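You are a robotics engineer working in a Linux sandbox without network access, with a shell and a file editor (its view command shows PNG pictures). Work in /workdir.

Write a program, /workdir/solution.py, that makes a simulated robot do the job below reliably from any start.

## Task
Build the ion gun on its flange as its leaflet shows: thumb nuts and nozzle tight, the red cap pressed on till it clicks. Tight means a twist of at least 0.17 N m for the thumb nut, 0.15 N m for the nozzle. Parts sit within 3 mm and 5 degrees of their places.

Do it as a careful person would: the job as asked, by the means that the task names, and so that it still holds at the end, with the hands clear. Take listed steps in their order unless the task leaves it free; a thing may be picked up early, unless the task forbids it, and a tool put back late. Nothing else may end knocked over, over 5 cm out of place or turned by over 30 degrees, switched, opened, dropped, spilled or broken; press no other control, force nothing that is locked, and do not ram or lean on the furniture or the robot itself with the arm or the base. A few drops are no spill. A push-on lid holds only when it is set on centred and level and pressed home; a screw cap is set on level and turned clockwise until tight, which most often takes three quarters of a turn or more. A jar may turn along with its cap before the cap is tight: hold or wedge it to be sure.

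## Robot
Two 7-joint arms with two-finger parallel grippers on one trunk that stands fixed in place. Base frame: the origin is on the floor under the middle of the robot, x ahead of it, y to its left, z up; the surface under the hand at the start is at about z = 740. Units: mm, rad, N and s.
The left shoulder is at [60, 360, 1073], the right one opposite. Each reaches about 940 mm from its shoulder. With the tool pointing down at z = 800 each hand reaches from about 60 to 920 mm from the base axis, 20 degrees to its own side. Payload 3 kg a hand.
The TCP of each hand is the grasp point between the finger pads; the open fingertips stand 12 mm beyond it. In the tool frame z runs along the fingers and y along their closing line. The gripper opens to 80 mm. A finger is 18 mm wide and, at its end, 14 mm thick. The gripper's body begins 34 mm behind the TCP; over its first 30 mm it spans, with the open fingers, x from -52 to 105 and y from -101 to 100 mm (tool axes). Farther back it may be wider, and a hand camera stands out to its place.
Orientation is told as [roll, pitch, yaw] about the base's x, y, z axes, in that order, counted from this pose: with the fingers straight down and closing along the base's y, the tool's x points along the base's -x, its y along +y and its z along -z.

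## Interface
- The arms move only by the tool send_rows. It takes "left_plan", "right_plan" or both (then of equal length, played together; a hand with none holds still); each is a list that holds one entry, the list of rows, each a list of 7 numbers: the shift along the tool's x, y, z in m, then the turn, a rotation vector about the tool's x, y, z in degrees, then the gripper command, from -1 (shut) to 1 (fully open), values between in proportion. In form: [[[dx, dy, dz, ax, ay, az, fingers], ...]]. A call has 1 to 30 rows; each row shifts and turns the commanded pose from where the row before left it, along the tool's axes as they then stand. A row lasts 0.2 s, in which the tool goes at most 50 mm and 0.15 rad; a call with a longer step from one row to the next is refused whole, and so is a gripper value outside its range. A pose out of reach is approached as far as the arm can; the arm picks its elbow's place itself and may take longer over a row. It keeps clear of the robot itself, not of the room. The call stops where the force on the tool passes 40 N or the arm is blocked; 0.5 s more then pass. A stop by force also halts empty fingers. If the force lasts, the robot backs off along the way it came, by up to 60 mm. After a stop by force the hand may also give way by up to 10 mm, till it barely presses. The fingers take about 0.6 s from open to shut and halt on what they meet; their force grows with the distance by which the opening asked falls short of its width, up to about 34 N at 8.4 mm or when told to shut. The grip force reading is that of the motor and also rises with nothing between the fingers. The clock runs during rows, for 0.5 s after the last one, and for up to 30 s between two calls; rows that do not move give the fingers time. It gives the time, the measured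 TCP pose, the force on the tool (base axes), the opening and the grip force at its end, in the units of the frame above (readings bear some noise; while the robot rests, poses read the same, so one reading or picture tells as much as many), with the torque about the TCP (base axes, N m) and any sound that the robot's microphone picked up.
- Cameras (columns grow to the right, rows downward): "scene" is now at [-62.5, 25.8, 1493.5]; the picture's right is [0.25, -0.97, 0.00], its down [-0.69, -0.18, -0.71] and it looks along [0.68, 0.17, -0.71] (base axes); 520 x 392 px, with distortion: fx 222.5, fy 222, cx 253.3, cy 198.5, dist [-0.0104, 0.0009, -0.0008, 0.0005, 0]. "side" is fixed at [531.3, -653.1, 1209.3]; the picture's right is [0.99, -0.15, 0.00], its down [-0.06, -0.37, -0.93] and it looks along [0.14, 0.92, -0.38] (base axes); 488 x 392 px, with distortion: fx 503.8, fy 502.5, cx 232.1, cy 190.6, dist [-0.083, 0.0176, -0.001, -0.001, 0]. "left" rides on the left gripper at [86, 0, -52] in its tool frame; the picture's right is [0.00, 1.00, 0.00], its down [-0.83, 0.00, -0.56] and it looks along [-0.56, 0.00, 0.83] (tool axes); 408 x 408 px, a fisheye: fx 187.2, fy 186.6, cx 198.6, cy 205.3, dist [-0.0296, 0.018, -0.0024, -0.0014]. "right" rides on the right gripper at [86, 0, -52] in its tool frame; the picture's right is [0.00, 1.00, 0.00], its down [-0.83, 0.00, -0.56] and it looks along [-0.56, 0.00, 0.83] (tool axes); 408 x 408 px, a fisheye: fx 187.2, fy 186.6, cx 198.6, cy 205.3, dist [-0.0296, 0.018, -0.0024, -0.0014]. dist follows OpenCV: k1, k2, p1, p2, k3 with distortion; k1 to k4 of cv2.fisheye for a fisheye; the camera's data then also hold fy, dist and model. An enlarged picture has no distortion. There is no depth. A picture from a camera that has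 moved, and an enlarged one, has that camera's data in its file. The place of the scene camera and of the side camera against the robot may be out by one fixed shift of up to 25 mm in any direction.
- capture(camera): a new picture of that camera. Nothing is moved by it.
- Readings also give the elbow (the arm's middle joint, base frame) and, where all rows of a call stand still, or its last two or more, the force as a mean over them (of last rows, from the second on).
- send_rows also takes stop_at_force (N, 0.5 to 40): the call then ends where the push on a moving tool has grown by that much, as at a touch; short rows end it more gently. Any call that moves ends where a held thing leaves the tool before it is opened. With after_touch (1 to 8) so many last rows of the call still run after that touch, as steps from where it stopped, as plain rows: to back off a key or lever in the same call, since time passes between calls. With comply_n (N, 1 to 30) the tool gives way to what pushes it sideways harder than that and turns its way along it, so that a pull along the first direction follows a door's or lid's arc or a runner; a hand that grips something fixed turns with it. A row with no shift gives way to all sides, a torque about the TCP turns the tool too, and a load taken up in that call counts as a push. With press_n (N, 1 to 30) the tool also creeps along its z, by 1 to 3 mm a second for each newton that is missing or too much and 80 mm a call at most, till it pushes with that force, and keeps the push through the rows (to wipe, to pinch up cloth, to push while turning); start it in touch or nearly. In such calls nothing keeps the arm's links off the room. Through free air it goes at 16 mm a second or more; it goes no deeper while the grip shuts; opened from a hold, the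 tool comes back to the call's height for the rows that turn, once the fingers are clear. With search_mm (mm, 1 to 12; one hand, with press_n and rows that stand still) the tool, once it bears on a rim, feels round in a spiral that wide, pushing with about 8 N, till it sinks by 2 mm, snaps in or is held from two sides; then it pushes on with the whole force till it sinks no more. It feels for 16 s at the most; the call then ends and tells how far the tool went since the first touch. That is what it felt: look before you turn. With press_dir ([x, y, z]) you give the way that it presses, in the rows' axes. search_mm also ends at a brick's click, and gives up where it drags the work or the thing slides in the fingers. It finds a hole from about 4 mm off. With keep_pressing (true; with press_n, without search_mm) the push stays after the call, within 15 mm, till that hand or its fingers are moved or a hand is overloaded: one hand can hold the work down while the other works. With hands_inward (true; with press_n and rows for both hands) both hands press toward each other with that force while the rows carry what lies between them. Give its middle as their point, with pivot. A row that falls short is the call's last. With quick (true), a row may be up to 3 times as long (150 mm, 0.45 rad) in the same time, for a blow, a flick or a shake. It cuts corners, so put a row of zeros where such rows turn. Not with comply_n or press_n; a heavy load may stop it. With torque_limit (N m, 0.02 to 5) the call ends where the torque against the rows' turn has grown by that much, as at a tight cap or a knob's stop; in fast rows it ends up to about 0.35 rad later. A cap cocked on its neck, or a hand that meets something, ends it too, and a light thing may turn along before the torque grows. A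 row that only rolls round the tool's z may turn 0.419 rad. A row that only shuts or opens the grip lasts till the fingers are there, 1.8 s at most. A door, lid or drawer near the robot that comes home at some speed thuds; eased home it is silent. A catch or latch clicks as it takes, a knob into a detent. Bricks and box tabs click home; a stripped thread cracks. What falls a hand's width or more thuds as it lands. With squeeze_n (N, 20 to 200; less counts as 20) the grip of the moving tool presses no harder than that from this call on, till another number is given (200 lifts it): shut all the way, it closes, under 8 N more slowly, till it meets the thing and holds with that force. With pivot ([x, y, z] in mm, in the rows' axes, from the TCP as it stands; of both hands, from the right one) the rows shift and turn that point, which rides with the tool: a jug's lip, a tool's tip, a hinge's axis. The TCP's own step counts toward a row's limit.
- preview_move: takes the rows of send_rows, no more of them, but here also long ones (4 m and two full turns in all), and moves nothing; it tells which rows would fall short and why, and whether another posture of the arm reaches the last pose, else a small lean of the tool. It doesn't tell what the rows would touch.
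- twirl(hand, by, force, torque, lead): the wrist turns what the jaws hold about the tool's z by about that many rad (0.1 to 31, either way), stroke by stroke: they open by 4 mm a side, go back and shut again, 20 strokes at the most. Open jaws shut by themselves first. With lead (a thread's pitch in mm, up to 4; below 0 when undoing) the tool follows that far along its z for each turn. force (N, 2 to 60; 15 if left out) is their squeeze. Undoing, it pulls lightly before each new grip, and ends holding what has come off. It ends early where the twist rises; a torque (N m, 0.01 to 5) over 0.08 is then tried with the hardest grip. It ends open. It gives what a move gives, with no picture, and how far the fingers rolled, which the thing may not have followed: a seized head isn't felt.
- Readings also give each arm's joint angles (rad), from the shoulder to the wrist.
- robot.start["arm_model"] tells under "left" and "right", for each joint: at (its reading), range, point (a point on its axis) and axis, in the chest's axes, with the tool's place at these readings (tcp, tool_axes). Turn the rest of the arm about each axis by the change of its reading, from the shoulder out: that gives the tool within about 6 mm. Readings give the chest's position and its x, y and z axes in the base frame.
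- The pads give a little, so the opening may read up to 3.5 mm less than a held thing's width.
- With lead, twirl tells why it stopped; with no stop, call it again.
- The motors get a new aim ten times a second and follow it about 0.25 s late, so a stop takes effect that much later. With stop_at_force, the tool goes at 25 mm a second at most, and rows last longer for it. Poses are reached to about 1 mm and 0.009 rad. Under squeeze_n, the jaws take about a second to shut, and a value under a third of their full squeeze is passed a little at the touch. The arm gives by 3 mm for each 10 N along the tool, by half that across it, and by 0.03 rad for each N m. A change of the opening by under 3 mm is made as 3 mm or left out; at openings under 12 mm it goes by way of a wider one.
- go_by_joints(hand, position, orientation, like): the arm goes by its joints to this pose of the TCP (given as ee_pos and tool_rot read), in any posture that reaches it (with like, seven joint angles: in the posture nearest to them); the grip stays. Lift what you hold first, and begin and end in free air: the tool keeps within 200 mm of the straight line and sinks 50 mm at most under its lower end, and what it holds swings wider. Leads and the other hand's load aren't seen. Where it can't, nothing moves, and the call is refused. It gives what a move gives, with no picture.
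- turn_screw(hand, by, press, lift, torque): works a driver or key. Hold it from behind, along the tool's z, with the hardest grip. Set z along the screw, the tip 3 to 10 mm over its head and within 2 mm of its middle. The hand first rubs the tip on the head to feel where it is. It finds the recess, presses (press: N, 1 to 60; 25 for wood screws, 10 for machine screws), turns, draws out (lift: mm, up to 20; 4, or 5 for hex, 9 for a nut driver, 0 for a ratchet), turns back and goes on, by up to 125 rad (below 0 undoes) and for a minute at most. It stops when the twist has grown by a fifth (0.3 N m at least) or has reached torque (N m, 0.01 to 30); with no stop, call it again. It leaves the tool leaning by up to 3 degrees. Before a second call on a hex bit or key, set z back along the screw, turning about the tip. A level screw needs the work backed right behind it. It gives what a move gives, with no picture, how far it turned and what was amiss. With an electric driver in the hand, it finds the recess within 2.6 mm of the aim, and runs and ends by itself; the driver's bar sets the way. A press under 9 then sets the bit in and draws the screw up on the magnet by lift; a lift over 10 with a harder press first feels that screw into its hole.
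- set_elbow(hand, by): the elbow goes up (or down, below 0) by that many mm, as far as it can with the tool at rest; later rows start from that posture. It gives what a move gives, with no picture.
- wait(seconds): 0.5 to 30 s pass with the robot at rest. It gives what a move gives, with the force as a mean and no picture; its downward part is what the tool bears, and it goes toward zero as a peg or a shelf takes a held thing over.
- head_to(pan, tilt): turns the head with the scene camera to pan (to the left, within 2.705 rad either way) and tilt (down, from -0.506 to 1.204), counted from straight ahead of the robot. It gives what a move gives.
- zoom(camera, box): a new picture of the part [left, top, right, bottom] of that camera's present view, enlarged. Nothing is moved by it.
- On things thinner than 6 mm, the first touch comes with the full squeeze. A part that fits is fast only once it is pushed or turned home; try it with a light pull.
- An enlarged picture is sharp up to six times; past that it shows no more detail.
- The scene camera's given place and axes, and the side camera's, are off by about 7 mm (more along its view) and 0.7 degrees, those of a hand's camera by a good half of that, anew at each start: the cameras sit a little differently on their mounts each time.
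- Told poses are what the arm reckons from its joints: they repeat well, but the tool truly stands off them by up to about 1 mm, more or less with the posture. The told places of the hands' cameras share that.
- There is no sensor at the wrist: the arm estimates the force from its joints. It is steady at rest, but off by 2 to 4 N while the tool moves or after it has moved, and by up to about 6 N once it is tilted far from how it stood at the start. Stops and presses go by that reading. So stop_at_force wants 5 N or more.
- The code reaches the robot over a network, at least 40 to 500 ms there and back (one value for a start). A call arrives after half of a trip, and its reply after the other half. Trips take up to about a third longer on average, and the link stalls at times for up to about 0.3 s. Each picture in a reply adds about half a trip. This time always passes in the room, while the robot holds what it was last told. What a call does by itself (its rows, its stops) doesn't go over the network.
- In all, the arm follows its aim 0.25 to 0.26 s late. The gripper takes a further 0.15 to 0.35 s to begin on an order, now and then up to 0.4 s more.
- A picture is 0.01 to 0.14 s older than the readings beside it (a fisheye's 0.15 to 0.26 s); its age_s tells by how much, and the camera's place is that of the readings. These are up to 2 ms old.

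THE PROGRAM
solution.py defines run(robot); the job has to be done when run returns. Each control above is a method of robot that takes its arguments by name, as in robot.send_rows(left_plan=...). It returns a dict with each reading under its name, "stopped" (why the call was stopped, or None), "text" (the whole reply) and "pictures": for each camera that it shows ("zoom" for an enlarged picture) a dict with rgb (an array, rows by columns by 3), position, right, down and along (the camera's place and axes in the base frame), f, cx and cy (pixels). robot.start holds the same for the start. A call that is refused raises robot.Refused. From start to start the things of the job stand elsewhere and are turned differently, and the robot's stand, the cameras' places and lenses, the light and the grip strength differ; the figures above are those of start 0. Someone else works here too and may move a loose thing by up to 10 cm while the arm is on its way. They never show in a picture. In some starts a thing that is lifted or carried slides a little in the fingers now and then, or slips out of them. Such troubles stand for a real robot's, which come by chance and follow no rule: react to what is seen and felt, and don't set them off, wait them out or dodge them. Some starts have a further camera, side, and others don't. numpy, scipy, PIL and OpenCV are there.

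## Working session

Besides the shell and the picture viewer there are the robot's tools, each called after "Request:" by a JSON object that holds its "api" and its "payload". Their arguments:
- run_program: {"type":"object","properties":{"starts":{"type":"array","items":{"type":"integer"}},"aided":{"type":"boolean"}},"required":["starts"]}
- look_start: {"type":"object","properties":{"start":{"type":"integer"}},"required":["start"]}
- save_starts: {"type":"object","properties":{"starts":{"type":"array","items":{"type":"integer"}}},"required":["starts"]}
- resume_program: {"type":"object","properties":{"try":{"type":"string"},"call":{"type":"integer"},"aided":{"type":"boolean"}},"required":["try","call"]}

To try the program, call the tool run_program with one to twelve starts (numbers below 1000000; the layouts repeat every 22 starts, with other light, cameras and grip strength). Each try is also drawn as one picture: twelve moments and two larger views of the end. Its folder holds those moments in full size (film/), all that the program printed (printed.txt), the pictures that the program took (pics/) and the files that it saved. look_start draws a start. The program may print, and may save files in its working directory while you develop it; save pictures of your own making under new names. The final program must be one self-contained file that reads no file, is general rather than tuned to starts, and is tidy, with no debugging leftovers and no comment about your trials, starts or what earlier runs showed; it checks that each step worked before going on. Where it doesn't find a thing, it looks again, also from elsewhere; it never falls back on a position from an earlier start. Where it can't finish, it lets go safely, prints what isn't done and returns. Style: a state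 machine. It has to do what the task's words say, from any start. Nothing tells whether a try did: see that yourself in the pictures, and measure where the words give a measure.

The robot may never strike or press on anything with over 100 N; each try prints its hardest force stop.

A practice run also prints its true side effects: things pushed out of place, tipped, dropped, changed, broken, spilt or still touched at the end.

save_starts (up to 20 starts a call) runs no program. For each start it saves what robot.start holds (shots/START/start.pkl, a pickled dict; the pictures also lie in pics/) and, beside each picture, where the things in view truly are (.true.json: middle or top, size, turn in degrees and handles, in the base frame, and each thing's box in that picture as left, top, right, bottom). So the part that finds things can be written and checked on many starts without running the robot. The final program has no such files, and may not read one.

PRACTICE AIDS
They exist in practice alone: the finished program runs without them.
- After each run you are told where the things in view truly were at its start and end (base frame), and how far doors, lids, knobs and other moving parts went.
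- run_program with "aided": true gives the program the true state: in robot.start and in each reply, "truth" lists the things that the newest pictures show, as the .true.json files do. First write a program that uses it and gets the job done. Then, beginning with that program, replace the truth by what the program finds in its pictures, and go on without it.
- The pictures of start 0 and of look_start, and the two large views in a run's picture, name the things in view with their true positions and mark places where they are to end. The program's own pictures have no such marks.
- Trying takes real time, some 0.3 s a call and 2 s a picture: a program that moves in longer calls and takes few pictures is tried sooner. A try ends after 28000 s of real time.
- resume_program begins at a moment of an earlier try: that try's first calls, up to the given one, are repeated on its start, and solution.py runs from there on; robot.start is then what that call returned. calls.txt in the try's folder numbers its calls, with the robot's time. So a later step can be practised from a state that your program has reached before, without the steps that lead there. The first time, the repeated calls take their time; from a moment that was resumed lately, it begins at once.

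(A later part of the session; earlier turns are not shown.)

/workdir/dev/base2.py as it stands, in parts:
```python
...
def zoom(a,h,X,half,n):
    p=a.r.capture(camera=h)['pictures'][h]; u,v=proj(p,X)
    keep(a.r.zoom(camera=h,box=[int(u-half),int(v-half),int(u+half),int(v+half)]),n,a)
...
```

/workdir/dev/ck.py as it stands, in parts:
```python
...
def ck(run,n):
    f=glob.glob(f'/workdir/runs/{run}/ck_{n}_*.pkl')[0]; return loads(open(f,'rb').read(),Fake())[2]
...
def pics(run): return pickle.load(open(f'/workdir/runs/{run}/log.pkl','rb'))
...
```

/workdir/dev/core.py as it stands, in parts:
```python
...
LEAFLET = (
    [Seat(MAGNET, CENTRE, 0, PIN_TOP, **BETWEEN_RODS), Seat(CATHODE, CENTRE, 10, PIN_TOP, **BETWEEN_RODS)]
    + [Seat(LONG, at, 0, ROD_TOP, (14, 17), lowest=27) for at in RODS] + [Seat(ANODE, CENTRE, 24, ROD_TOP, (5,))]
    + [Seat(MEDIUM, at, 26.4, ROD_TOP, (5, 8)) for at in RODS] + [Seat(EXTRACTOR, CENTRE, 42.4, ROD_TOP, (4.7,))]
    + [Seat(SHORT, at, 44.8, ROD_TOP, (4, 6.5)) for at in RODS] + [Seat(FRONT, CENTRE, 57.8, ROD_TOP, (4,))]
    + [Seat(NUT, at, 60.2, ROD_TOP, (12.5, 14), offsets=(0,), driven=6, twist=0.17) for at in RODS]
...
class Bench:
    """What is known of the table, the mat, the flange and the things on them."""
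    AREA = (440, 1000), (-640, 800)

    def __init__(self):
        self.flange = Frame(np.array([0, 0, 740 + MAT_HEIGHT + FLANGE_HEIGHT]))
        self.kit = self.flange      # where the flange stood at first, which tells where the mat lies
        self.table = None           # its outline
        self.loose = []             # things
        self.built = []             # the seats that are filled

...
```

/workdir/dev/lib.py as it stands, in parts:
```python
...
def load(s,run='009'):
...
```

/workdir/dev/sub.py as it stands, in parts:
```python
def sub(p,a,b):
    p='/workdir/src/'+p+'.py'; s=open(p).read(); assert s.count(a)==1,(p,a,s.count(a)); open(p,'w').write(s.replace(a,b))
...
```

```bash
cd /workdir; cat src/g_job.py
```

```text
# --------------------------------------------------------------------------- the job

TOUCH = 15          # the force that ends a guarded move
FIRM_PUSH = 34      # the hardest push on the cap
PITCH = 1.0         # of the threads


class Job:
    """The state machine. Each state is a method that returns the next one, or None at the end."""
    SETBACKS, SURVEYS, MOVES = 10, 3, 10    # at the most, for one part

    def __init__(self, robot):
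        self.robot, self.bench = robot, Bench()
        self.hands = [Hand(robot, "left"), Hand(robot, "right")]
        self.hand = self.hands[0]       # the one at work; the other is parked
        self.thing = self.plan = None
        self.lost_at = None             # about where a thing went astray
        self.held_at = None             # where the fingers last felt the part
        self.bad_takes = []             # poses in which they failed to get it
        self.calibrated = self.holding = False
        self.at_seat = self.fast = False    # whether the part was left at its seat, and made fast there
        self.rise = 0.0                 # how far over its seat it was last seen
        self.setbacks = self.surveys = self.moves = 0

    @property
    def to_do(self):
        return LEAFLET[len(self.bench.built):]

    @property
    def seat(self):
        return self.to_do[0]

    @property
    def kinds(self):
        return list(dict.fromkeys(seat.kind for seat in self.to_do))

    def run(self, state):
        while state:
            try:
                state = state()
            except (Trouble, self.robot.Refused) as trouble:
                print(f"Setback: {trouble}")
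                self.setbacks += 1
                state = self.recover if self.setbacks <= self.SETBACKS + 3 else None
        self.report()

    # ---- helpers

    def use(self, hand):
        for other in self.hands:
            if other is not hand:
                other.park(self.bench.travel_z)
        self.hand = hand

    def nearest_hand(self, point):
        pose = Pose(point + 100 * UP)
        return min(self.hands, key=lambda hand: max(hand.strain(pose), 0.5) + 0.3 * (hand is not self.hand))

    def views_of(self, point, radius, distance=175):
        self.use(self.nearest_hand(point))
        views = spread_views(self.hand, self.bench, point, radius, 3, distance)
        if len(views) < 2:
            raise Trouble("found no way to look at a place from two sides")
        return views

    def look_round(self, point, radius, distance, doubted=()):
        """Looks at a place from several sides, and renews what is known of the things there."""
        bench = self.bench
        views = self.views_of(point, radius + 22, distance)
        near = [thing for thing in bench.loose if np.linalg.norm((thing.middle - point)[:2]) < radius]
        others = [thing for thing in bench.loose if thing not in near]
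        offsets = np.arange(-radius, radius + 1, 1.0 if radius < 80 else 2.0)
        found = bench.detect(views, self.kinds, point + grid(offsets, offsets, [0])[:, :, 0], near, others, doubted)
        bench.loose = others + found
        return found

    def feasible(self, plans):
        """The first plan that its arm can follow from end to end, and that has not failed already."""
        height = self.bench.travel_z
        for plan in islice(plans, 30):
            if all(plan.take.apart(pose) > 20 for pose in self.bad_takes):
                self.use(plan.hand)
                onward = plan.take.at_height(height), plan.put.at_height(height), plan.put
                if plan.hand.route(plan.take, height, *onward):
                    return plan
        return None

    def lift(self):
        """Takes the hand straight up, slowly at first."""
        hand, height = self.hand, self.bench.travel_z
        if hand.pose.pos[2] < height - 20:
            hand.move(hand.pose.shifted(16 * UP), step=8.1)
        hand.move(hand.pose.at_height(max(hand.pose.pos[2], height)))
        if np.linalg.norm(hand.frame.pos - hand.aim.pos) > 1.5:
            hand.resync()

    def check_grip(self):
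        name, width = self.plan.thing.kind.name, self.hand.width
        if not -3.5 < width - self.plan.width < 1.5:
            raise Trouble(f"the fingers are {width:.1f} mm apart, which doesn't fit the {name}")
        self.held_at = self.hand.frame.pos

    def let_go(self, slack):
        self.hand.set_gap(self.plan.width + slack)
        self.holding = False
        self.lift()

    def report(self):
        for seat in self.to_do:
            print(f"Not done: {seat.kind.name}")
        if not self.to_do:
            print("The ion gun is built.")

    # ---- finding the parts

    def survey(self):
        """Photographs the whole bench, from other places each time."""
        bench, shots = self.bench, {}
        self.surveys += 1
        ahead, aside = [(0, 0), (40, 60), (-30, -50)][(self.surveys - 1) % 3]
        for hand, stations in zip(self.hands, ((160, 320, 480, 640), (0, -160, -320, -480))):
            self.use(hand)
            shots[hand] = []
            for y in np.array(stations) + aside:
                hand.gap = hand.WIDE
                path = hand.route(Pose(np.array([630.0 + ahead, y, 1020]), 0, 0.1), bench.travel_z)
                if path:
                    hand.move(*path)
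                    shots[hand] += [hand.shoot(np.array([x, y + side, bench.mat_z]), radius)
                                    for x, radius in ((615, 115), (800, 135)) for side in (-80, 80)]
            hand.balance(shots[hand])
        if not self.calibrated:
            bench.find_flange([hand.view(shot) for hand in self.hands for shot in shots[hand]])
            self.calibrate()
        views = [hand.view(shot) for hand in self.hands for shot in shots[hand]]
        bench.find_table(views)
        bench.loose = bench.detect(views, self.kinds, bench.plane(), bench.loose)
        return self.choose

    def calibrate(self):
        bench = self.bench
        for hand in sorted(self.hands, key=lambda hand: -hand.strain(Pose(bench.flange.pos + 100 * UP))):
            self.use(hand)
            shots = []
            for pose in telling_viewpoints(hand, bench, 8):
                path = hand.route(pose, bench.flange.pos[2] + LOOK_HEIGHT)
                if path:
                    hand.move(*path)
                    shots.append(hand.shoot(bench.flange.pos, 70))
            flange = calibrate(hand, bench, shots)
        bench.flange = bench.kit = flange
        self.calibrated = True

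    def choose(self):
        """Picks the thing to work on: of the kind that is due, and as easy to take as can be."""
        if not self.to_do:
            return self.finish
        things = [thing for thing in self.bench.loose if thing.kind is self.seat.kind]
        if not things:
            return self.search
        if self.thing not in things or self.thing.failures > min(thing.failures for thing in things):
            self.thing = max(things, key=lambda thing: thing.match - 0.2 * thing.frame.tilt - thing.failures)
        return self.decide if self.thing.inspected else self.inspect

    def search(self):
        """Looks for a missing part: where one went astray, among the doubtful things, then everywhere."""
        if self.lost_at is not None:
            point, self.lost_at = self.lost_at, None
            self.look_round(np.r_[point[:2], self.bench.mat_z], 115, 240)
            return self.choose
        loose, wanted = self.bench.loose, [seat.kind for seat in self.to_do]
        surplus = [thing for thing in loose if not thing.inspected
                   and sum(other.kind is thing.kind for other in loose) > wanted.count(thing.kind)]
        if surplus:
            self.thing = min(surplus, key=lambda thing: thing.match + (thing.kind.colour != self.seat.kind.colour))
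            return self.inspect
        return self.survey if self.surveys < self.SURVEYS else self.finish

    def inspect(self):
        """Has a close look at the chosen thing, to be sure what it is and how it lies."""
        bench, old = self.bench, self.thing
        bench.loose.remove(old)
        self.lost_at = old.middle
        found = self.look_round(old.middle, max(32, old.kind.shape.size), 175, [old])
        away = [np.linalg.norm((thing.middle - old.middle)[:2]) for thing in found]
        for thing, distance in zip(found, away):
            thing.inspected = distance < 20
        same = [k for k, thing in enumerate(found) if thing.kind is old.kind]
        if same:
            self.thing = found[min(same, key=away.__getitem__)]
            self.thing.failures = old.failures
        elif old.match > 0.6 and not any(thing.inspected for thing in found):
            return self.search
        self.lost_at = None
        return self.choose

    # ---- handling them

    def decide(self):
        """Plans the next step with the thing; if others are in its way, one of those is moved first."""
        bench, thing, seat = self.bench, self.thing, self.seat
        self.moves += 1
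        if self.moves > self.MOVES + self.setbacks:
            return self.finish
        self.plan = self.feasible(plans_toward(self.hands, bench, thing, seat))
        for other in () if self.plan else in_the_way(self.hands, bench, thing, seat):
            if not other.inspected:
                self.thing = other
                return self.inspect
            self.plan = self.feasible(moving_plans(self.hands, bench, other, self.hands))
            if self.plan:
                break
        if not self.plan:
            thing.failures += 1
            self.bad_takes.clear()
            raise Trouble(f"found no way to take the {thing.kind.name}")
        return self.take

    def take(self):
        bench, plan, hand = self.bench, self.plan, self.hand
        thing = self.thing = plan.thing
        hand.gap = plan.gap
        hand.travel(plan.take.shifted((thing.skin[:, 2].max() + 28 - plan.take.pos[2]) * UP), bench.travel_z)
        shift = bench.confirm(thing, hand.look(thing.middle, thing.kind.shape.size + 10))
        if shift is None:
            raise Trouble(f"the {thing.kind.name} is no longer where it was")
        self.bad_takes.append(plan.take)
        hand.move(plan.take.shifted(shift), step=8, stop_at_force=TOUCH)
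        hand.set_gap(0, squeeze_n=200)
        self.check_grip()
        self.bad_takes.pop()
        seen = hand.frame.inverse() @ thing.frame.shifted(shift)
        plan.held = seen if plan.by_ends else squared(thing.kind, seen)
        self.holding, self.thing = True, None
        bench.loose.remove(thing)
        self.lift()
        self.check_grip()
        return self.aim if plan.seat else self.set_down

    def set_down(self):
        bench, plan, hand = self.bench, self.plan, self.hand
        kind, back = plan.thing.kind, plan.put is plan.take
        hand.travel(plan.put.at_height(bench.travel_z), bench.travel_z)
        self.check_grip()
        spot = np.r_[(plan.put.frame @ plan.held)(kind.shape.middle)[:2], bench.mat_z]
        radius, carried = kind.shape.size + 16, Thing(kind, hand.frame @ plan.held)
        if not back and not bench.is_bare(spot, radius, hand.look(spot, radius + 10), carried):
            self.lost_at = spot
            raise Trouble("the spot for setting down is no longer free")
        hand.move(plan.put.shifted(18 * UP))
        self.check_grip()
        hand.feel(plan.put, step=4, stop_at_force=8)
        self.thing = at_rest(bench, kind, hand.frame @ plan.held)
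        self.thing.match, self.thing.failures = 1.0, plan.thing.failures
        bench.loose.append(self.thing)
        self.let_go(LET_GO if back else 14)
        return self.inspect if self.lost_at is None else self.search

    # ---- building

    def over_seat(self, height):
        """The pose that holds the part upright over its seat, with its foot at this height."""
        plan, flange = self.plan, self.bench.flange
        yaw = plan.put.yaw
        if plan.seat.kind.plate:
            heading = (upright_at(plan.held, flange.pos, yaw).frame @ plan.held).heading
            yaw += wrap(flange.heading - heading, 120 * DEG)
        return upright_at(plan.held, self.bench.seated(plan.seat, height).pos, yaw)

    def lowest_foot(self):
        """The least height of the held part's foot at which the hand still clears the rods."""
        tips = self.over_seat(0).frame(box_corners(gripper_boxes(self.plan.width)[:2]))[..., 2].min()
        return self.seat.lowest + self.bench.flange.pos[2] - tips

    def foot(self):
        """The height of the held part's foot over the flange."""
        return self.bench.flange.local(self.hand.frame(self.plan.held.pos))[2]

    def lower(self, height):
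        """Goes straight down until the part's foot is at this height, or is held up."""
        hand = self.hand
        hand.feel(hand.pose.at_height(self.over_seat(height).pos[2]), step=4, lag=12, stop_at_force=TOUCH)
        self.check_grip()

    def sight_part(self):
        """How far over its seat the hand's camera shows the part from where it is; None if it doesn't."""
        bench, seat = self.bench, self.seat
        return bench.rise(seat, [self.hand.look(bench.seated(seat).pos + 10 * UP, seat.kind.shape.size + 18)])

    def aim(self):
        """Measures the flange and the part in the fingers, both with the arm as it will come down."""
        bench, plan, hand, seat = self.bench, self.plan, self.hand, self.seat
        hand.travel(plan.put.at_height(bench.travel_z), bench.travel_z)
        self.check_grip()
        if not bench.sight_flange(hand.look(bench.flange.pos, 62), [(seat.kind.shape, hand.frame @ plan.held)]):
            print("The flange is hard to see from here.")
        top = max([ROD_TOP] + [other.home + other.kind.shape.height for other in bench.built])
        self.at_seat = True
        hand.move(self.over_seat(top + 12))
        self.check_grip()
        plan.held = measure_held(hand, seat.kind, plan.held)
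        lowest = self.over_seat(max(seat.home, self.lowest_foot()))
        if room(bench, lowest, plan.width + LET_GO, bench.obstacles(lowest.pos), lifts=range(0, 90, 10)) <= 0:
            raise Trouble(f"the {seat.kind.name} has slid too far in the fingers")
        hand.move(self.over_seat(top + 6), step=15)
        hand.move(self.over_seat(seat.entry + 3), step=15, stop_at_force=TOUCH)
        return self.insert

    def insert(self):
        """Brings the part down onto its mate, as far as the hand can go."""
        hand, seat = self.hand, self.seat
        end = max(seat.home + max(0.3, seat.driven - 1.2), self.lowest_foot())
        hand.sounds = ""
        self.lower(end)
        if self.foot() > max(end + 2.5, seat.entry - 3):
            hand.find_hole()
            self.lower(end)
        if self.foot() > end + 3.2:
            raise Trouble(f"the {seat.kind.name} did not go on")
        if seat.driven:
            return self.press if seat.clicks else self.tighten
        self.let_go(LET_GO)
        return self.verify

    def tighten(self):
        """Screws the part down, stroke by stroke, until the wrist has twice felt the twist that is asked.

        Each time the fingers then turn on until they slip; their squeeze is limited to spare the thread.
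        """
        bench, plan, hand, seat = self.bench, self.plan, self.hand, self.seat
        rise, felt = np.clip(self.foot() - seat.home, 0, seat.driven), []
        start, span = hand.sweep()
        self.holding = False
        while not self.fast and len(felt) < 7:
            centred = Pose(bench.seated(seat, seat.home + max(rise, 0) + seat.tips[0] + 11.5).pos, hand.pose.yaw)
            if not hand.gap and (hand.pose.apart(centred) > 4 or not 0 < start - hand.pose.yaw < span - 1):
                hand.set_gap(plan.width + 8)
            if hand.gap:
                if hand.pose.apart(centred) > 1.1:
                    hand.move(centred, step=4)
                hand.play(hand.rolling(hand.pose.yaw - start) + hand.gripping(0), squeeze_n=32)
            self.check_grip()
            if rise < 0.1 * PITCH:
                felt.append(hand.meets_twist(1.1 * seat.twist))
            angle, step = (0.6, 0.13) if any(felt[-1:]) else (hand.pose.yaw - start + span, hand.ROLL)
            hand.play(hand.rolling(angle, step) + hand.gripping(plan.width + 8))
            rise -= PITCH * angle / (2 * np.pi)
            self.fast = sum(felt[-3:]) > 1
        self.lift()
        return self.verify

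    def press(self):
        """Presses the held part on, no harder than the fingers can without slipping."""
        hand = self.hand
        hand.press(min(FIRM_PUSH, 0.85 * hand.squeeze))
        self.fast = hand.heard_click
        self.let_go(LET_GO)
        return self.verify

    def push_home(self):
        """Presses on the top of a part that has not clicked yet."""
        bench, seat = self.bench, self.seat
        top = bench.seated(seat, seat.home + seat.driven + seat.kind.shape.height).pos
        for hand, pose in pushing_poses(self.hands, bench, top)[self.setbacks // 2:]:
            self.use(hand)
            if hand.route(pose.at_height(bench.travel_z), bench.travel_z, pose.shifted(-20 * UP)):
                break
        else:
            raise Trouble(f"found no way to press on the {seat.kind.name}")
        hand.set_gap(0)
        hand.travel(pose.at_height(bench.travel_z), bench.travel_z)
        hand.move(pose.shifted(4 * UP), step=15, stop_at_force=TOUCH)
        hand.move(pose, step=2)
        hand.press(FIRM_PUSH)
        self.fast = hand.heard_click
        self.lift()
        hand.set_gap(hand.WIDE)
        return self.verify

    def verify(self):
        """Checks that the part sits on its seat; in doubt, from several sides."""
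        bench, seat = self.bench, self.seat
        name, self.rise = seat.kind.name, self.sight_part()
        if self.rise is None or abs(self.rise) > 1.5:
            views = self.views_of(bench.seated(seat).pos + 10 * UP, seat.kind.shape.size + 40)
            self.rise = bench.rise(seat, views)
        if self.rise is None:
            self.at_seat, self.fast, self.lost_at = False, False, bench.flange.pos
            raise Trouble(f"the {name} is not on its seat")
        if self.rise > 2 or (seat.driven and not self.fast):
            self.setbacks += 1
            print(f"The {name} is not home yet.")
            if self.setbacks > self.SETBACKS:
                return self.finish
            return self.push_home if seat.clicks and self.rise < seat.driven + 2 else self.regrip
        bench.built.append(seat)
        print(f"Fitted: {name}")
        self.at_seat = self.fast = False
        self.setbacks = self.surveys = self.moves = 0
        self.bad_takes.clear()
        return self.choose

    def regrip(self):
        """Takes hold of a part that sits on its mate, but is not home."""
        plan, seat = self.plan, self.seat
        self.use(plan.hand)
        hand, pose = self.hand, self.over_seat(max(seat.home + self.rise, self.lowest_foot()))
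        hand.gap = plan.width + LET_GO
        hand.travel(pose.at_height(self.bench.travel_z), self.bench.travel_z)
        hand.move(pose, step=8, stop_at_force=TOUCH)
        hand.set_gap(0)
        self.check_grip()
        self.holding, self.fast = True, False
        return self.tighten if seat.twist else self.insert

    # ---- setbacks, and the end

    def recover(self):
        """Gets the hand clear after a setback, and goes on from how things then stand."""
        hand, plan = self.hand, self.plan
        if self.holding and hand.width < 3:
            print(f"The {plan.thing.kind.name} has slipped out of the fingers.")
            self.holding, self.lost_at = False, (self.held_at + hand.frame.pos) / 2
        if not self.holding and not hand.gap:
            hand.set_gap(max(hand.width, plan.width) + LET_GO)
        self.lift()
        giving_up = self.setbacks > self.SETBACKS
        if self.holding:
            if plan.seat and self.setbacks % 2 and not giving_up:
                return self.aim
            self.plan, self.at_seat = replace(plan, put=plan.take, seat=None, width=hand.width), False
            return self.set_down
        if giving_up:
            return self.finish
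        if self.at_seat:
            return self.verify
        if self.bench.table is None:
            return self.survey
        if self.lost_at is not None:
            return self.search
        return self.inspect if self.thing in self.bench.loose else self.choose

    def finish(self):
        for hand in self.hands:
            hand.park(self.bench.travel_z)
        return None


def run(robot):
    job = Job(robot)
    job.run(job.survey)
```

```bash
cd /workdir; cat dev/build.sh; cat dev/hk_dev.py; cat dev/hk_log.py; cat dev/hk_x.py; cat dev/sub.py; cat dev/ck.py; cat dev/t_det.py; ls dev runs
```

```text
#!/bin/bash
# build.sh [extra files]: core into dev/core.py, core + extras into solution.py
cd /workdir; cat src/*.py > dev/core.py; cat dev/core.py "$@" > solution.py; python3 -m py_compile solution.py


import pickle,io,os,sys,base64,zlib
np.set_printoptions(precision=2,suppress=True,linewidth=170)
class Counting:
    def __init__(s,robot,n=0): s._r=robot; s.n=n; s.start=robot.start; s.Refused=robot.Refused; s.log=[]; s.tag=''; s.last=robot.start
    def __getattr__(s,name):
        f=getattr(s._r,name)
        def g(*a,**k):
            s.n+=1; r=f(*a,**k)
            if 'left_width' in r: s.last=r
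            if name=='zoom':
                p=dict(r['pictures']['zoom'],gap=s.last[k['camera']+'_width']); s.log.append((s.n,s.tag,k['camera'],p))
            return r
        return g
_CL={k:v for k,v in list(globals().items()) if isinstance(v,(type,Kind,Shape)) and getattr(v,'__module__',None)==Frame.__module__}
class _P(pickle.Pickler):
    def persistent_id(s,o):
        if isinstance(o,Counting): return 'robot'
        if isinstance(o,Seat): return 'seat%d'%[i for i,q in enumerate(LEAFLET) if q is o][0]
        for k,v in _CL.items():
            if o is v: return k
class _U(pickle.Unpickler):
    def persistent_load(s,k): return s.robot if k=='robot' else LEAFLET[int(k[4:])] if k.startswith('seat') else _CL[k]
def dumps(o): f=io.BytesIO(); _P(f).dump(o); return f.getvalue()
def loads(b,robot=None): u=_U(io.BytesIO(b)); u.robot=robot; return u.load()
def checkpoint(robot,name,state):
    print(f'== {robot.n} {name}'); open(f'ck_{robot.n}.pkl','wb').write(dumps((robot.n,name,state)))
def show(h,tag=''):
    r=h.reading; print(f"  {tag} t={r.get('clock',0):.0f} pos {h.frame.pos} F {h.force.round(1)} T {np.array(r[h.side+'_ft_torque'])} w {h.width:.1f} g {r[h.side+'_gripper_force']:.0f} stop {r.get('stopped')}", [k+':'+str(v) for k,v in r.items() if 'sound' in k or 'heard' in k])


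# ---- dev: logging, checkpoints, resume
import time as _time
_T0=_time.time()
def _tag(job):
    h=job.hand; return f"[{job.robot.n} t{h.reading.get('clock',0):.0f} {h.side[0]}]"
def _d(job,t):
    return f"{t.kind.name} {t.middle.round(1)} tilt {t.frame.tilt/DEG:.0f} sc {t.score:.0f} m {t.match:.2f}"
def _wrap(owner,name,after):
    f=getattr(owner,name) if not isinstance(owner,dict) else owner[name]
    def g(*a,**k):
        r=f(*a,**k); after(r,*a,**k); return r
    g.__name__=name
    if isinstance(owner,dict): owner[name]=g
    else: setattr(owner,name,g)
_G=globals(); _J=[None]
_wrap(Bench,'detect',lambda r,b,*a,**k:[print('    saw',_d(None,t)) for t in r])
_wrap(Bench,'confirm',lambda r,*a:print('    confirm',r))
_wrap(Bench,'sight_flange',lambda r,b,*a:print('    flange',r,b.kit.local(b.flange.pos),f'{(b.flange.heading-b.kit.heading)/DEG:.2f}'))
_wrap(Bench,'rise',lambda r,*a:print('    rise',r))
_wrap(_G,'measure_held',lambda r,h,k,held:print('    held',r(k.shape.middle)-held(k.shape.middle),Rotation.from_matrix(r.rot@held.rot.T).as_rotvec(degrees=True),'w',h.width))
_wrap(_G,'calibrate',lambda r,h,b,s:print('    cal',h.side,len(s),h.mount.pos,Rotation.from_matrix(h.mount.rot).as_rotvec(degrees=True),r.pos,round(r.heading/DEG,2)))
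def _send(r,h,rows,**o):
    h._f=getattr(h,'_f',[])[-3:]+[(h.force,h.squeeze,h.width)]
    if r: print('    STOP',r[:110],'F',h.force,'w',h.width)
    if 'press_n' in o: print('    PRESS',[l for l in h.reading['text'].split('\n') if not any(w in l for w in('elbow','joint','chest','head pan',('right_' if h.side=='left' else 'left_')))])
    for k,v in h.reading.items():
        if 'sound' in k or 'heard' in k or 'micro' in k: print('    SOUND',k,v)
_wrap(Hand,'send',_send)
_wrap(Hand,'meets_twist',lambda r,h,t:print(f'    twist {t:.2f}',r,h.twist,'g',h.squeeze,h.width,h.frame.pos))
_wrap(Bench,'is_bare',lambda r,*a:print('    bare',r))
def _feel(r,h,*a,**k):
    if k.get('lag')==30: print('    push',h.frame.pos,h.force,h.sounds)
_wrap(Hand,'feel',_feel)
_wrap(Job,'lower',lambda r,j,e:print(f'    lower to {e:.1f}: foot {j.foot():.1f} off',(j.hand.frame(j.plan.held.pos)-j.bench.seated(j.seat).pos)[:2],'F',j.hand.force))
def _plan(p,job,*a):
    if p: print(f"    plan {p.hand.side} {p.thing.kind.name} take y{p.take.yaw/DEG:.0f} p{p.take.pitch/DEG:.0f} gap {p.gap:.1f} put {p.put.pos.round()} y{p.put.yaw/DEG:.0f} p{p.put.pitch/DEG:.0f} {'FIT' if p.seat else 'left %d'%p.turns_left} held {p.held.pos}")
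_wrap(Job,'feasible',_plan)
def _state(name):
    f=getattr(Job,name)
    def g(job):
        if name in CHECK and not getattr(job,'_skip',False): open(f'ck_{job.robot.n}_{name}.pkl','wb').write(dumps((job.robot.n,name,job)))
        job._skip=False; job.robot.tag=name
        if name!='choose': print(_tag(job),name,f'cpu {_time.process_time():.0f} wall {_time.time()-_T0:.0f}',f'foot {job.foot():.1f} F {job.hand.force}' if job.holding and name in('tighten','press','recover') else '')
        if STOP and STOP(job,name): return None
        return OVERRIDE.get(name,f)(job)
    g.__name__=name; setattr(Job,name,g)
CHECK={'decide','take','aim','insert','tighten','press','inspect','verify','recover','search','set_down','push_home','regrip'}; STOP=None; OVERRIDE={}; AFTER=lambda job:None; RESUME=None
for _n in 'survey choose search inspect decide take set_down aim insert tighten press verify regrip push_home recover finish'.split(): _state(_n)
def run(robot):
    robot=Counting(robot)
    if RESUME:
        robot.n,name,job=loads(open('/workdir/runs/'+RESUME,'rb').read(),robot); job._skip=True; job.bench.built=LEAFLET[:len(job.bench.built)]; state=getattr(job,name)
    else: job=Job(robot); state=job.survey
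    _J[0]=job
    try: job.run(state); AFTER(job)
    finally:
        pickle.dump(robot.log,open('log.pkl','wb')); print(('.'*99+'\n')*0,end='')
LEAFLET[:]=[LEAFLET[14],LEAFLET[19]]+LEAFLET[:14]+LEAFLET[15:19]
STOP=lambda job,name: len(job.bench.built)>=2
def _p(job): job.let_go(LET_GO); return job.verify
OVERRIDE['press']=_p
def sub(p,a,b):
    p='/workdir/src/'+p+'.py'; s=open(p).read(); assert s.count(a)==1,(p,a,s.count(a)); open(p,'w').write(s.replace(a,b))
def between(p,a,b,new):
    p='/workdir/src/'+p+'.py'; s=open(p).read(); i=s.index(a); k=s.index(b,i+1); open(p,'w').write(s[:i]+new+s[k:])
from lib import *
exec(open('/workdir/dev/hk_dev.py').read())
class Fake:
    start=None; Refused=Exception; n=0
def ck(run,n):
    f=glob.glob(f'/workdir/runs/{run}/ck_{n}_*.pkl')[0]; return loads(open(f,'rb').read(),Fake())[2]
def cks(run,name): return sorted(int(f.split('ck_')[1].split('_')[0]) for f in glob.glob(f'/workdir/runs/{run}/ck_*_{name}.pkl'))
def pics(run): return pickle.load(open(f'/workdir/runs/{run}/log.pkl','rb'))
def views_at(job,L,a,b,gap=None):
    H={h.side:h for h in job.hands}
    return [H[c].view((p,p.get('gap',gap or H[c].gap))) for n,t,c,p in L if a<n<=b]
from lib import *
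verbose=len(sys.argv)==2
for s in map(int,sys.argv[1:]):
    D,H,b,views=load(s); t0=time.process_time(); things=b.detect(views,KINDS,b.plane(0.0)); T=truth(s)
    print('start',s,'time',round(time.process_time()-t0,1),{k.name:n for k in KINDS if (n:=sum(t.kind is k for t in things))!=COUNT[k]})
    for t in things:
        near=min(T,key=lambda x:np.linalg.norm(x['centre']-t.middle)); d=near['centre']-t.middle
        ok=np.linalg.norm(d)<(13 if t.kind.plate else 9)
        if verbose or t.match<.7 or (ok and near['name']!=t.kind.name) or 8<t.frame.tilt/DEG or (not ok and t.kind not in(NUT,CAP)):
          print(f"  {t.kind.name:16s}{t.middle.round(0)} tilt {t.frame.tilt/DEG:4.0f} sc {t.score:5.0f} m {t.match:.2f}", (f"{'ok ' if near['name']==t.kind.name else 'WRONG '+near['name']} {d.round(1)} tilt {near['tilt']}" if ok else ''))
    for x in T:
        if not any(np.linalg.norm(x['centre']-t.middle)<13 for t in things): print('  MISSED',x['name'],x['centre'],x['tilt'])
    save(f'/tmp/det{s}.png',[draw(v,things) for v in views],4)
    pickle.dump([(t.kind.name,t.frame.pos,t.frame.rot,t.score,t.match) for t in things],open(f'/tmp/things{s}.pkl','wb'))
dev:
ba0.py
base.py
base2.py
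build.sh
cam.py
ck.py
core.py
dims.py
hk_dev.py
hk_exp.py
hk_log.py
hk_survey.py
hk_x.py
lib.py
mont.py
sub.py
survey0.py
t_clear.py
t_close.py
t_d2.py
t_d3.py
t_d4.py
t_dbg.py
t_det.py
t_dims.py
t_fix.py
t_held.py
t_lab.py
t_map.py
t_plan.py
t_tw.py
t_x.py

runs:
002_start1
003_start0
004_start0
005_start0
006_start0
007_start0
008_start10
008_start7
009_start0
009_start1
009_start10
009_start12
009_start15
009_start17
009_start18
009_start19
009_start2
009_start6
009_start7
009_start8
010_start0
011_start0
012_start0
013_start0
014_start0
015_start0
016_start0
017_start0
018_start0
019_start0
019_start1
019_start2
019_start3
020_start2
020_start3
```

```bash
cd /workdir; cat dev/lib.py; python3 - <<'E'
import json,glob,numpy as np
for s in range(20):
    fs=glob.glob(f'shots/{s}/**/*.true.json',recursive=True)
    P={}
    for f in fs:
        d=json.load(open(f))
        T=d if isinstance(d,list) else d.get('things',d)
        for t in T:
            P[t['name']+str(np.round(t.get('centre',t.get('middle',[0]))))]=t
    if s==0: print(list(P.values())[0])
    c=np.array([t.get('centre',t.get('middle')) for t in P.values()])
    print(s,len(c),c.min(0),c.max(0))
E
```

```text
from core import *
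import core, pickle,time,sys,json,glob,os
np.set_printoptions(precision=2,suppress=True,linewidth=170)
class Rb: pass
def truth(s):
    best=[]
    for f in glob.glob(f'/workdir/shots/{s}/pics/*.true.json'):
        d=json.load(open(f)); d=d if isinstance(d,list) else d.get('things',d)
        for t in d:
            if not any(t['name']==b['name'] and np.linalg.norm(np.array(t['centre'])-b['centre'])<2 for b in best): best.append(t)
    return best
def load(s,run='009'):
    D=pickle.load(open(f'/workdir/runs/{run}_start{s}/survey.pkl','rb'))
    r=Rb(); r.start=D['start']; H={k:Hand(r,k) for k in('left','right')}; b=Bench()
    cf=f'/tmp/cal_{run}_{s}.pkl'
    for k,h in H.items(): h.balance(D['S'][k])
    if os.path.exists(cf):
        c=pickle.load(open(cf,'rb'))
        for k,h in H.items(): h.mount=Frame(*c[k])
        b.flange=b.kit=Frame(*c['flange'])
    else:
        views=[h.view(x) for k,h in H.items() for x in D['S'][k]]
        b.find_flange(views)
        F={k:calibrate(h,b,D['C'][k]) for k,h in H.items()}
        b.flange=b.kit=F['left']
        pickle.dump(dict({k:(h.mount.pos,h.mount.rot) for k,h in H.items()},flange=(b.flange.pos,b.flange.rot)),open(cf,'wb'))
    views=[h.view(x) for k,h in H.items() for x in D['S'][k]]
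    b.find_table(views)
    return D,H,b,views
def draw(view,things,zoom=1,col=(255,0,255),label=True):
    im=np.clip(view.rgb,0,255).astype(np.uint8); im=cv2.resize(im,None,fx=zoom,fy=zoom,interpolation=cv2.INTER_CUBIC)
    for t in things:
        shape,frame,name=(t.kind.shape,t.frame,t.kind.name) if hasattr(t,'kind') else (t[0],t[1],'')
        _,uv,_,_=strokes(shape,frame,view)
        for u,v in ((uv+.5)*zoom-.5).round().astype(int):
            if 0<=u<im.shape[1] and 0<=v<im.shape[0]: im[v,u]=col
        if label and len(uv) and name!='peg':
            u,v=((uv.max(0)+.5)*zoom).astype(int); cv2.putText(im,name[:6],(int(u),int(v)),0,0.4,(255,255,0),1)
    return im
def save(path,ims,cols):
    h=max(i.shape[0] for i in ims); w=max(i.shape[1] for i in ims); rows=-(-len(ims)//cols)
    out=np.zeros((rows*h,cols*w,3),np.uint8)
    for k,i in enumerate(ims): out[k//cols*h:k//cols*h+i.shape[0],k%cols*w:k%cols*w+i.shape[1]]=i
    cv2.imwrite(path,out[...,::-1])
KINDS=list(dict.fromkeys(s.kind for s in LEAFLET)); COUNT={k:sum(s.kind is k for s in LEAFLET) for k in KINDS}; KN={k.name:k for k in KINDS}
{'name': 'ring magnet', 'centre': [565.0, 434.0, 757.0], 'size': [29.0, 29.0, 10.0], 'yaw': -24.0, 'tilt': 0, 'foot_top_z': [752.0, 762.0], 'box': [203, 140, 218, 154]}
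0 16 [561. -85. 746.] [868. 487. 764.]
1 16 [ 526. -271.  746.] [869. 447. 764.]
2 16 [ 551. -325.  745.] [870. 360. 764.]
3 16 [ 563. -278.  746.] [874. 433. 764.]
4 16 [ 559. -243.  745.] [855. 384. 764.]
5 16 [ 555. -141.  757.] [804. 421. 764.]
6 16 [ 545. -324.  746.] [817. 350. 764.]
7 16 [ 539. -219.  746.] [867. 412. 764.]
8 16 [ 532. -306.  746.] [839. 299. 764.]
9 16 [ 606. -260.  746.] [889. 347. 764.]
10 16 [ 546. -358.  747.] [839. 255. 764.]
11 16 [ 557. -226.  746.] [852. 382. 764.]
12 16 [ 581. -239.  748.] [875. 414. 764.]
13 16 [ 569. -265.  745.] [874. 375. 764.]
14 16 [ 547. -290.  746.] [864. 325. 764.]
15 16 [ 534. -262.  746.] [866. 398. 760.]
16 16 [ 580. -337.  745.] [887. 387. 764.]
17 16 [ 557. -382.  746.] [875. 269. 764.]
18 16 [ 568. -273.  746.] [843. 370. 764.]
19 16 [ 555. -268.  745.] [838. 415. 764.]
```

```bash
cd /workdir/dev; ./build.sh; python3 - <<'E'
from lib import *
D,H,b,views=load(10)
print(b.table, b.mat)
E
ls /workdir/shots/10/pics
```

```text
[[ 496. -596.]
 [ 628. -626.]
 [ 758. -640.]
 [ 998. -640.]
 [ 998.  540.]
 [ 606.  582.]
 [ 582.  580.]
 [ 496. -238.]] [[ 532.04 -324.68]
 [ 799.54 -353.11]
 [ 865.04  263.42]
 [ 597.55  291.85]]
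000_left.json
000_left.png
000_left.true.json
000_right.json
000_right.png
000_right.true.json
000_scene.json
000_scene.png
000_scene.true.json
000_side.json
000_side.png
000_side.true.json
```

```bash
cd /workdir; python3 - <<'E'
import cv2
a=cv2.imread('shots/10/pics/000_scene.png'); b=cv2.imread('shots/10/pics/000_right.png')
import numpy as np
a=cv2.resize(a,None,fx=1.5,fy=1.5); b=cv2.resize(b,(588,588))
cv2.imwrite('/tmp/m.png',np.hstack([a,b]))
E
```

```text
(no output)
```

View /tmp/m.png

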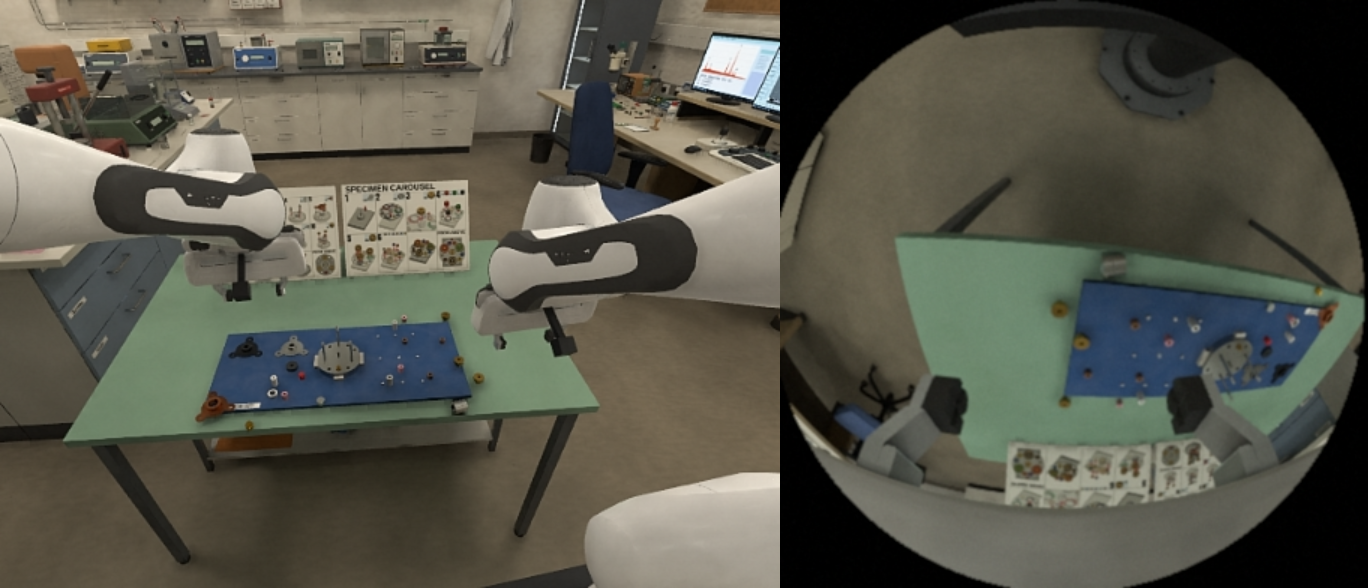

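```bash
cd /workdir/dev; python3 - <<'E'
from sub import *
sub('g_job',"((615, 115), (800, 135))","((575, 135), (795, 135))")
sub('e_bench',"AREA = (440, 1000)","AREA = (420, 1000)")
E
cat > hk_x.py <<'E'
def AFTER(job):
    try:
        p=job.robot.start['pictures']['scene']; q=job.bench.kit((330,130,110))-np.array(p['position'])
        x,y,z=[q@np.array(p[k]) for k in('right','down','along')]; u,v=p['cx']+p['f']*x/z,p['cy']+p['f']*y/z
        r=job.robot._r.zoom(camera='scene',box=[int(u-60),int(v-50),int(u+60),int(v+50)])
        cv2.imwrite('leaflet.png',r['pictures']['zoom']['rgb'][...,::-1])
    except Exception as e: print('leaflet',e)
E
python3 - <<'E'
s=open('/workdir/dev/hk_log.py').read()
# dev prints go to their own file, so that the reply's tail stays short
s=s.replace("import time as _time\n","import time as _time,builtins as _b\n_LOGF=[None]\ndef print(*a,**k):\n    if _LOGF[0] is None: _LOGF[0]=open('dev.txt','a')\n    _b.print(*a,**k,file=_LOGF[0],flush=True)\n    if a and str(a[0]).startswith(('Setback','The ')): _b.print(*a)\n")
s=s.replace("pickle.dump(robot.log,open('log.pkl','wb')); print(('.'*99+'\\n')*0,end='')","[pickle.dump(robot.log[k:k+50],open(f'log{k//50:02d}.pkl','wb')) for k in range(0,len(robot.log),50)]; _b.print('left',len(job.to_do))")
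open('/workdir/dev/hk_log.py','w').write(s)
s=open('/workdir/dev/ck.py').read()
s=s.replace("def pics(run): return pickle.load(open(f'/workdir/runs/{run}/log.pkl','rb'))","def pics(run): return [x for f in sorted(glob.glob(f'/workdir/runs/{run}/log*.pkl')) for x in pickle.load(open(f,'rb'))]")
open('/workdir/dev/ck.py','w').write(s)
E
cd /workdir; dev/build.sh dev/hk_dev.py dev/hk_log.py dev/hk_x.py; df -h /workdir | tail -1; du -sh runs
```

```text
/dev/vda        252G  3.6G   78G   5% /
2.1G	runs
```

```bash
cd /workdir; cat > dev/hk_nut.py <<'E'
LEAFLET[:]=[LEAFLET[14],LEAFLET[19]]+LEAFLET[:14]+LEAFLET[15:19]
STOP=lambda job,name: len(job.bench.built)>=1 or job.setbacks>2
E
dev/build.sh dev/hk_dev.py dev/hk_log.py dev/hk_x.py dev/hk_nut.py
```

```text
(no output)
```

Request:
{"api": "run_program", "payload": {"starts": [3,10], "aided": true}}

```text
start 3: the program ran to its end; ended at 299 s after 193 calls; force stops 0; side effects: none; picture: runs/021_start3/film.png
truly, at the start (base frame, mm): ring magnet middle [683.0, 231.0, 757.0], turned 109.0 degrees; cathode middle [646.0, 118.0, 757.0], turned 6.0 degrees; long spacer middle [563.0, -159.0, 752.0], turned -50.0 degrees; long spacer middle [705.0, 280.0, 764.0], turned 173.0 degrees; long spacer middle [841.0, -91.0, 764.0], turned 118.0 degrees; anode plate middle [646.0, 346.0, 759.0], turned 179.0 degrees; medium spacer middle [597.0, -42.0, 760.0], turned 151.0 degrees; medium spacer middle [570.0, -79.0, 748.0], turned 138.0 degrees; medium spacer middle [802.0, -55.0, 760.0], turned -95.0 degrees; extractor plate middle [829.0, 342.0, 758.0], turned -95.0 degrees; short spacer middle [874.0, -155.0, 746.0], turned 49.0 degrees; short spacer middle [627.0, -159.0, 758.0],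 turned -152.0 degrees; short spacer middle [819.0, -278.0, 746.0], turned -15.0 degrees; front plate middle [813.0, 223.0, 758.0], turned -95.0 degrees; aperture insert middle [682.0, 433.0, 747.0], turned 4.0 degrees; thumb nut middle [820.0, -258.0, 750.0], turned 62.0 degrees
truly, at the end (base frame, mm): ring magnet middle [683.0, 231.0, 757.0], turned 109.0 degrees; cathode middle [646.0, 118.0, 757.0], turned 6.0 degrees; long spacer middle [563.0, -159.0, 752.0], turned -50.0 degrees; long spacer middle [705.0, 280.0, 764.0], turned 173.0 degrees; long spacer middle [841.0, -91.0, 764.0], turned 118.0 degrees; anode plate middle [646.0, 346.0, 759.0], turned 179.0 degrees; medium spacer middle [597.0, -42.0, 760.0], turned 151.0 degrees; medium spacer middle [570.0, -79.0, 748.0], turned 138.0 degrees; medium spacer middle [802.0, -55.0, 760.0], turned -95.0 degrees; extractor plate middle [829.0, 342.0, 758.0], turned -95.0 degrees; short spacer middle [874.0, -155.0, 746.0], turned 49.0 degrees; short spacer middle [627.0, -159.0, 758.0], turned -152.0 degrees; short spacer middle [819.0, -278.0, 746.0], turned -15.0 degrees; front plate middle [813.0, 223.0, 758.0], turned -95.0 degrees; aperture insert middle [682.0, 433.0, 747.0], turned 4.0 degrees; thumb nut middle [820.0, -258.0, 750.0], turned 62.0 degrees
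left 19

start 10: the program ran to its end; ended at 230 s after 165 calls; force stops 0; side effects: none; picture: runs/021_start10/film.png
truly, at the start (base frame, mm): ring magnet middle [700.0, 88.0, 757.0], turned -176.0 degrees; cathode middle [575.0, 23.0, 757.0], turned -169.0 degrees; long spacer middle [652.0, 129.0, 764.0], turned 21.0 degrees; long spacer middle [602.0, -143.0, 764.0], turned -109.0 degrees; long spacer middle [798.0, -196.0, 764.0], turned -22.0 degrees; anode plate middle [606.0, 255.0, 759.0], turned 165.0 degrees; medium spacer middle [604.0, 104.0, 760.0], turned 134.0 degrees; medium spacer middle [638.0, -179.0, 760.0], turned -14.0 degrees; medium spacer middle [839.0, -233.0, 748.0], turned -4.0 degrees; extractor plate middle [798.0, 205.0, 758.0], turned -96.0 degrees; short spacer middle [718.0, -310.0, 758.0], turned 7.0 degrees; short spacer middle [735.0, -211.0, 758.0], turned 109.0 degrees; short spacer middle [602.0, -243.0, 758.0], turned -80.0 degrees; front plate middle [780.0, 86.0, 758.0], turned -96.0 degrees; aperture insert middle [546.0, 183.0, 747.0], turned -157.0 degrees; thumb nut middle [577.0, -358.0, 750.0], turned -138.0 degrees
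truly, at the end (base frame, mm): ring magnet middle [700.0, 88.0, 757.0], turned -176.0 degrees; cathode middle [575.0, 23.0, 757.0], turned -169.0 degrees; long spacer middle [652.0, 129.0, 764.0], turned 21.0 degrees; long spacer middle [602.0, -143.0, 764.0], turned -109.0 degrees; long spacer middle [798.0, -196.0, 764.0], turned -22.0 degrees; anode plate middle [606.0, 255.0, 759.0], turned 165.0 degrees; medium spacer middle [604.0, 104.0, 760.0], turned 134.0 degrees; medium spacer middle [638.0, -178.0, 760.0], turned -14.0 degrees; medium spacer middle [839.0, -233.0, 748.0], turned -4.0 degrees; extractor plate middle [798.0, 205.0, 758.0], turned -96.0 degrees; short spacer middle [718.0, -310.0, 758.0], turned 7.0 degrees; short spacer middle [735.0, -211.0, 758.0], turned 109.0 degrees; short spacer middle [602.0, -243.0, 758.0], turned -80.0 degrees; front plate middle [780.0, 86.0, 758.0], turned -96.0 degrees; aperture insert middle [546.0, 183.0, 747.0], turned -157.0 degrees; thumb nut middle [577.0, -358.0, 750.0], turned -138.0 degrees
left 19
```

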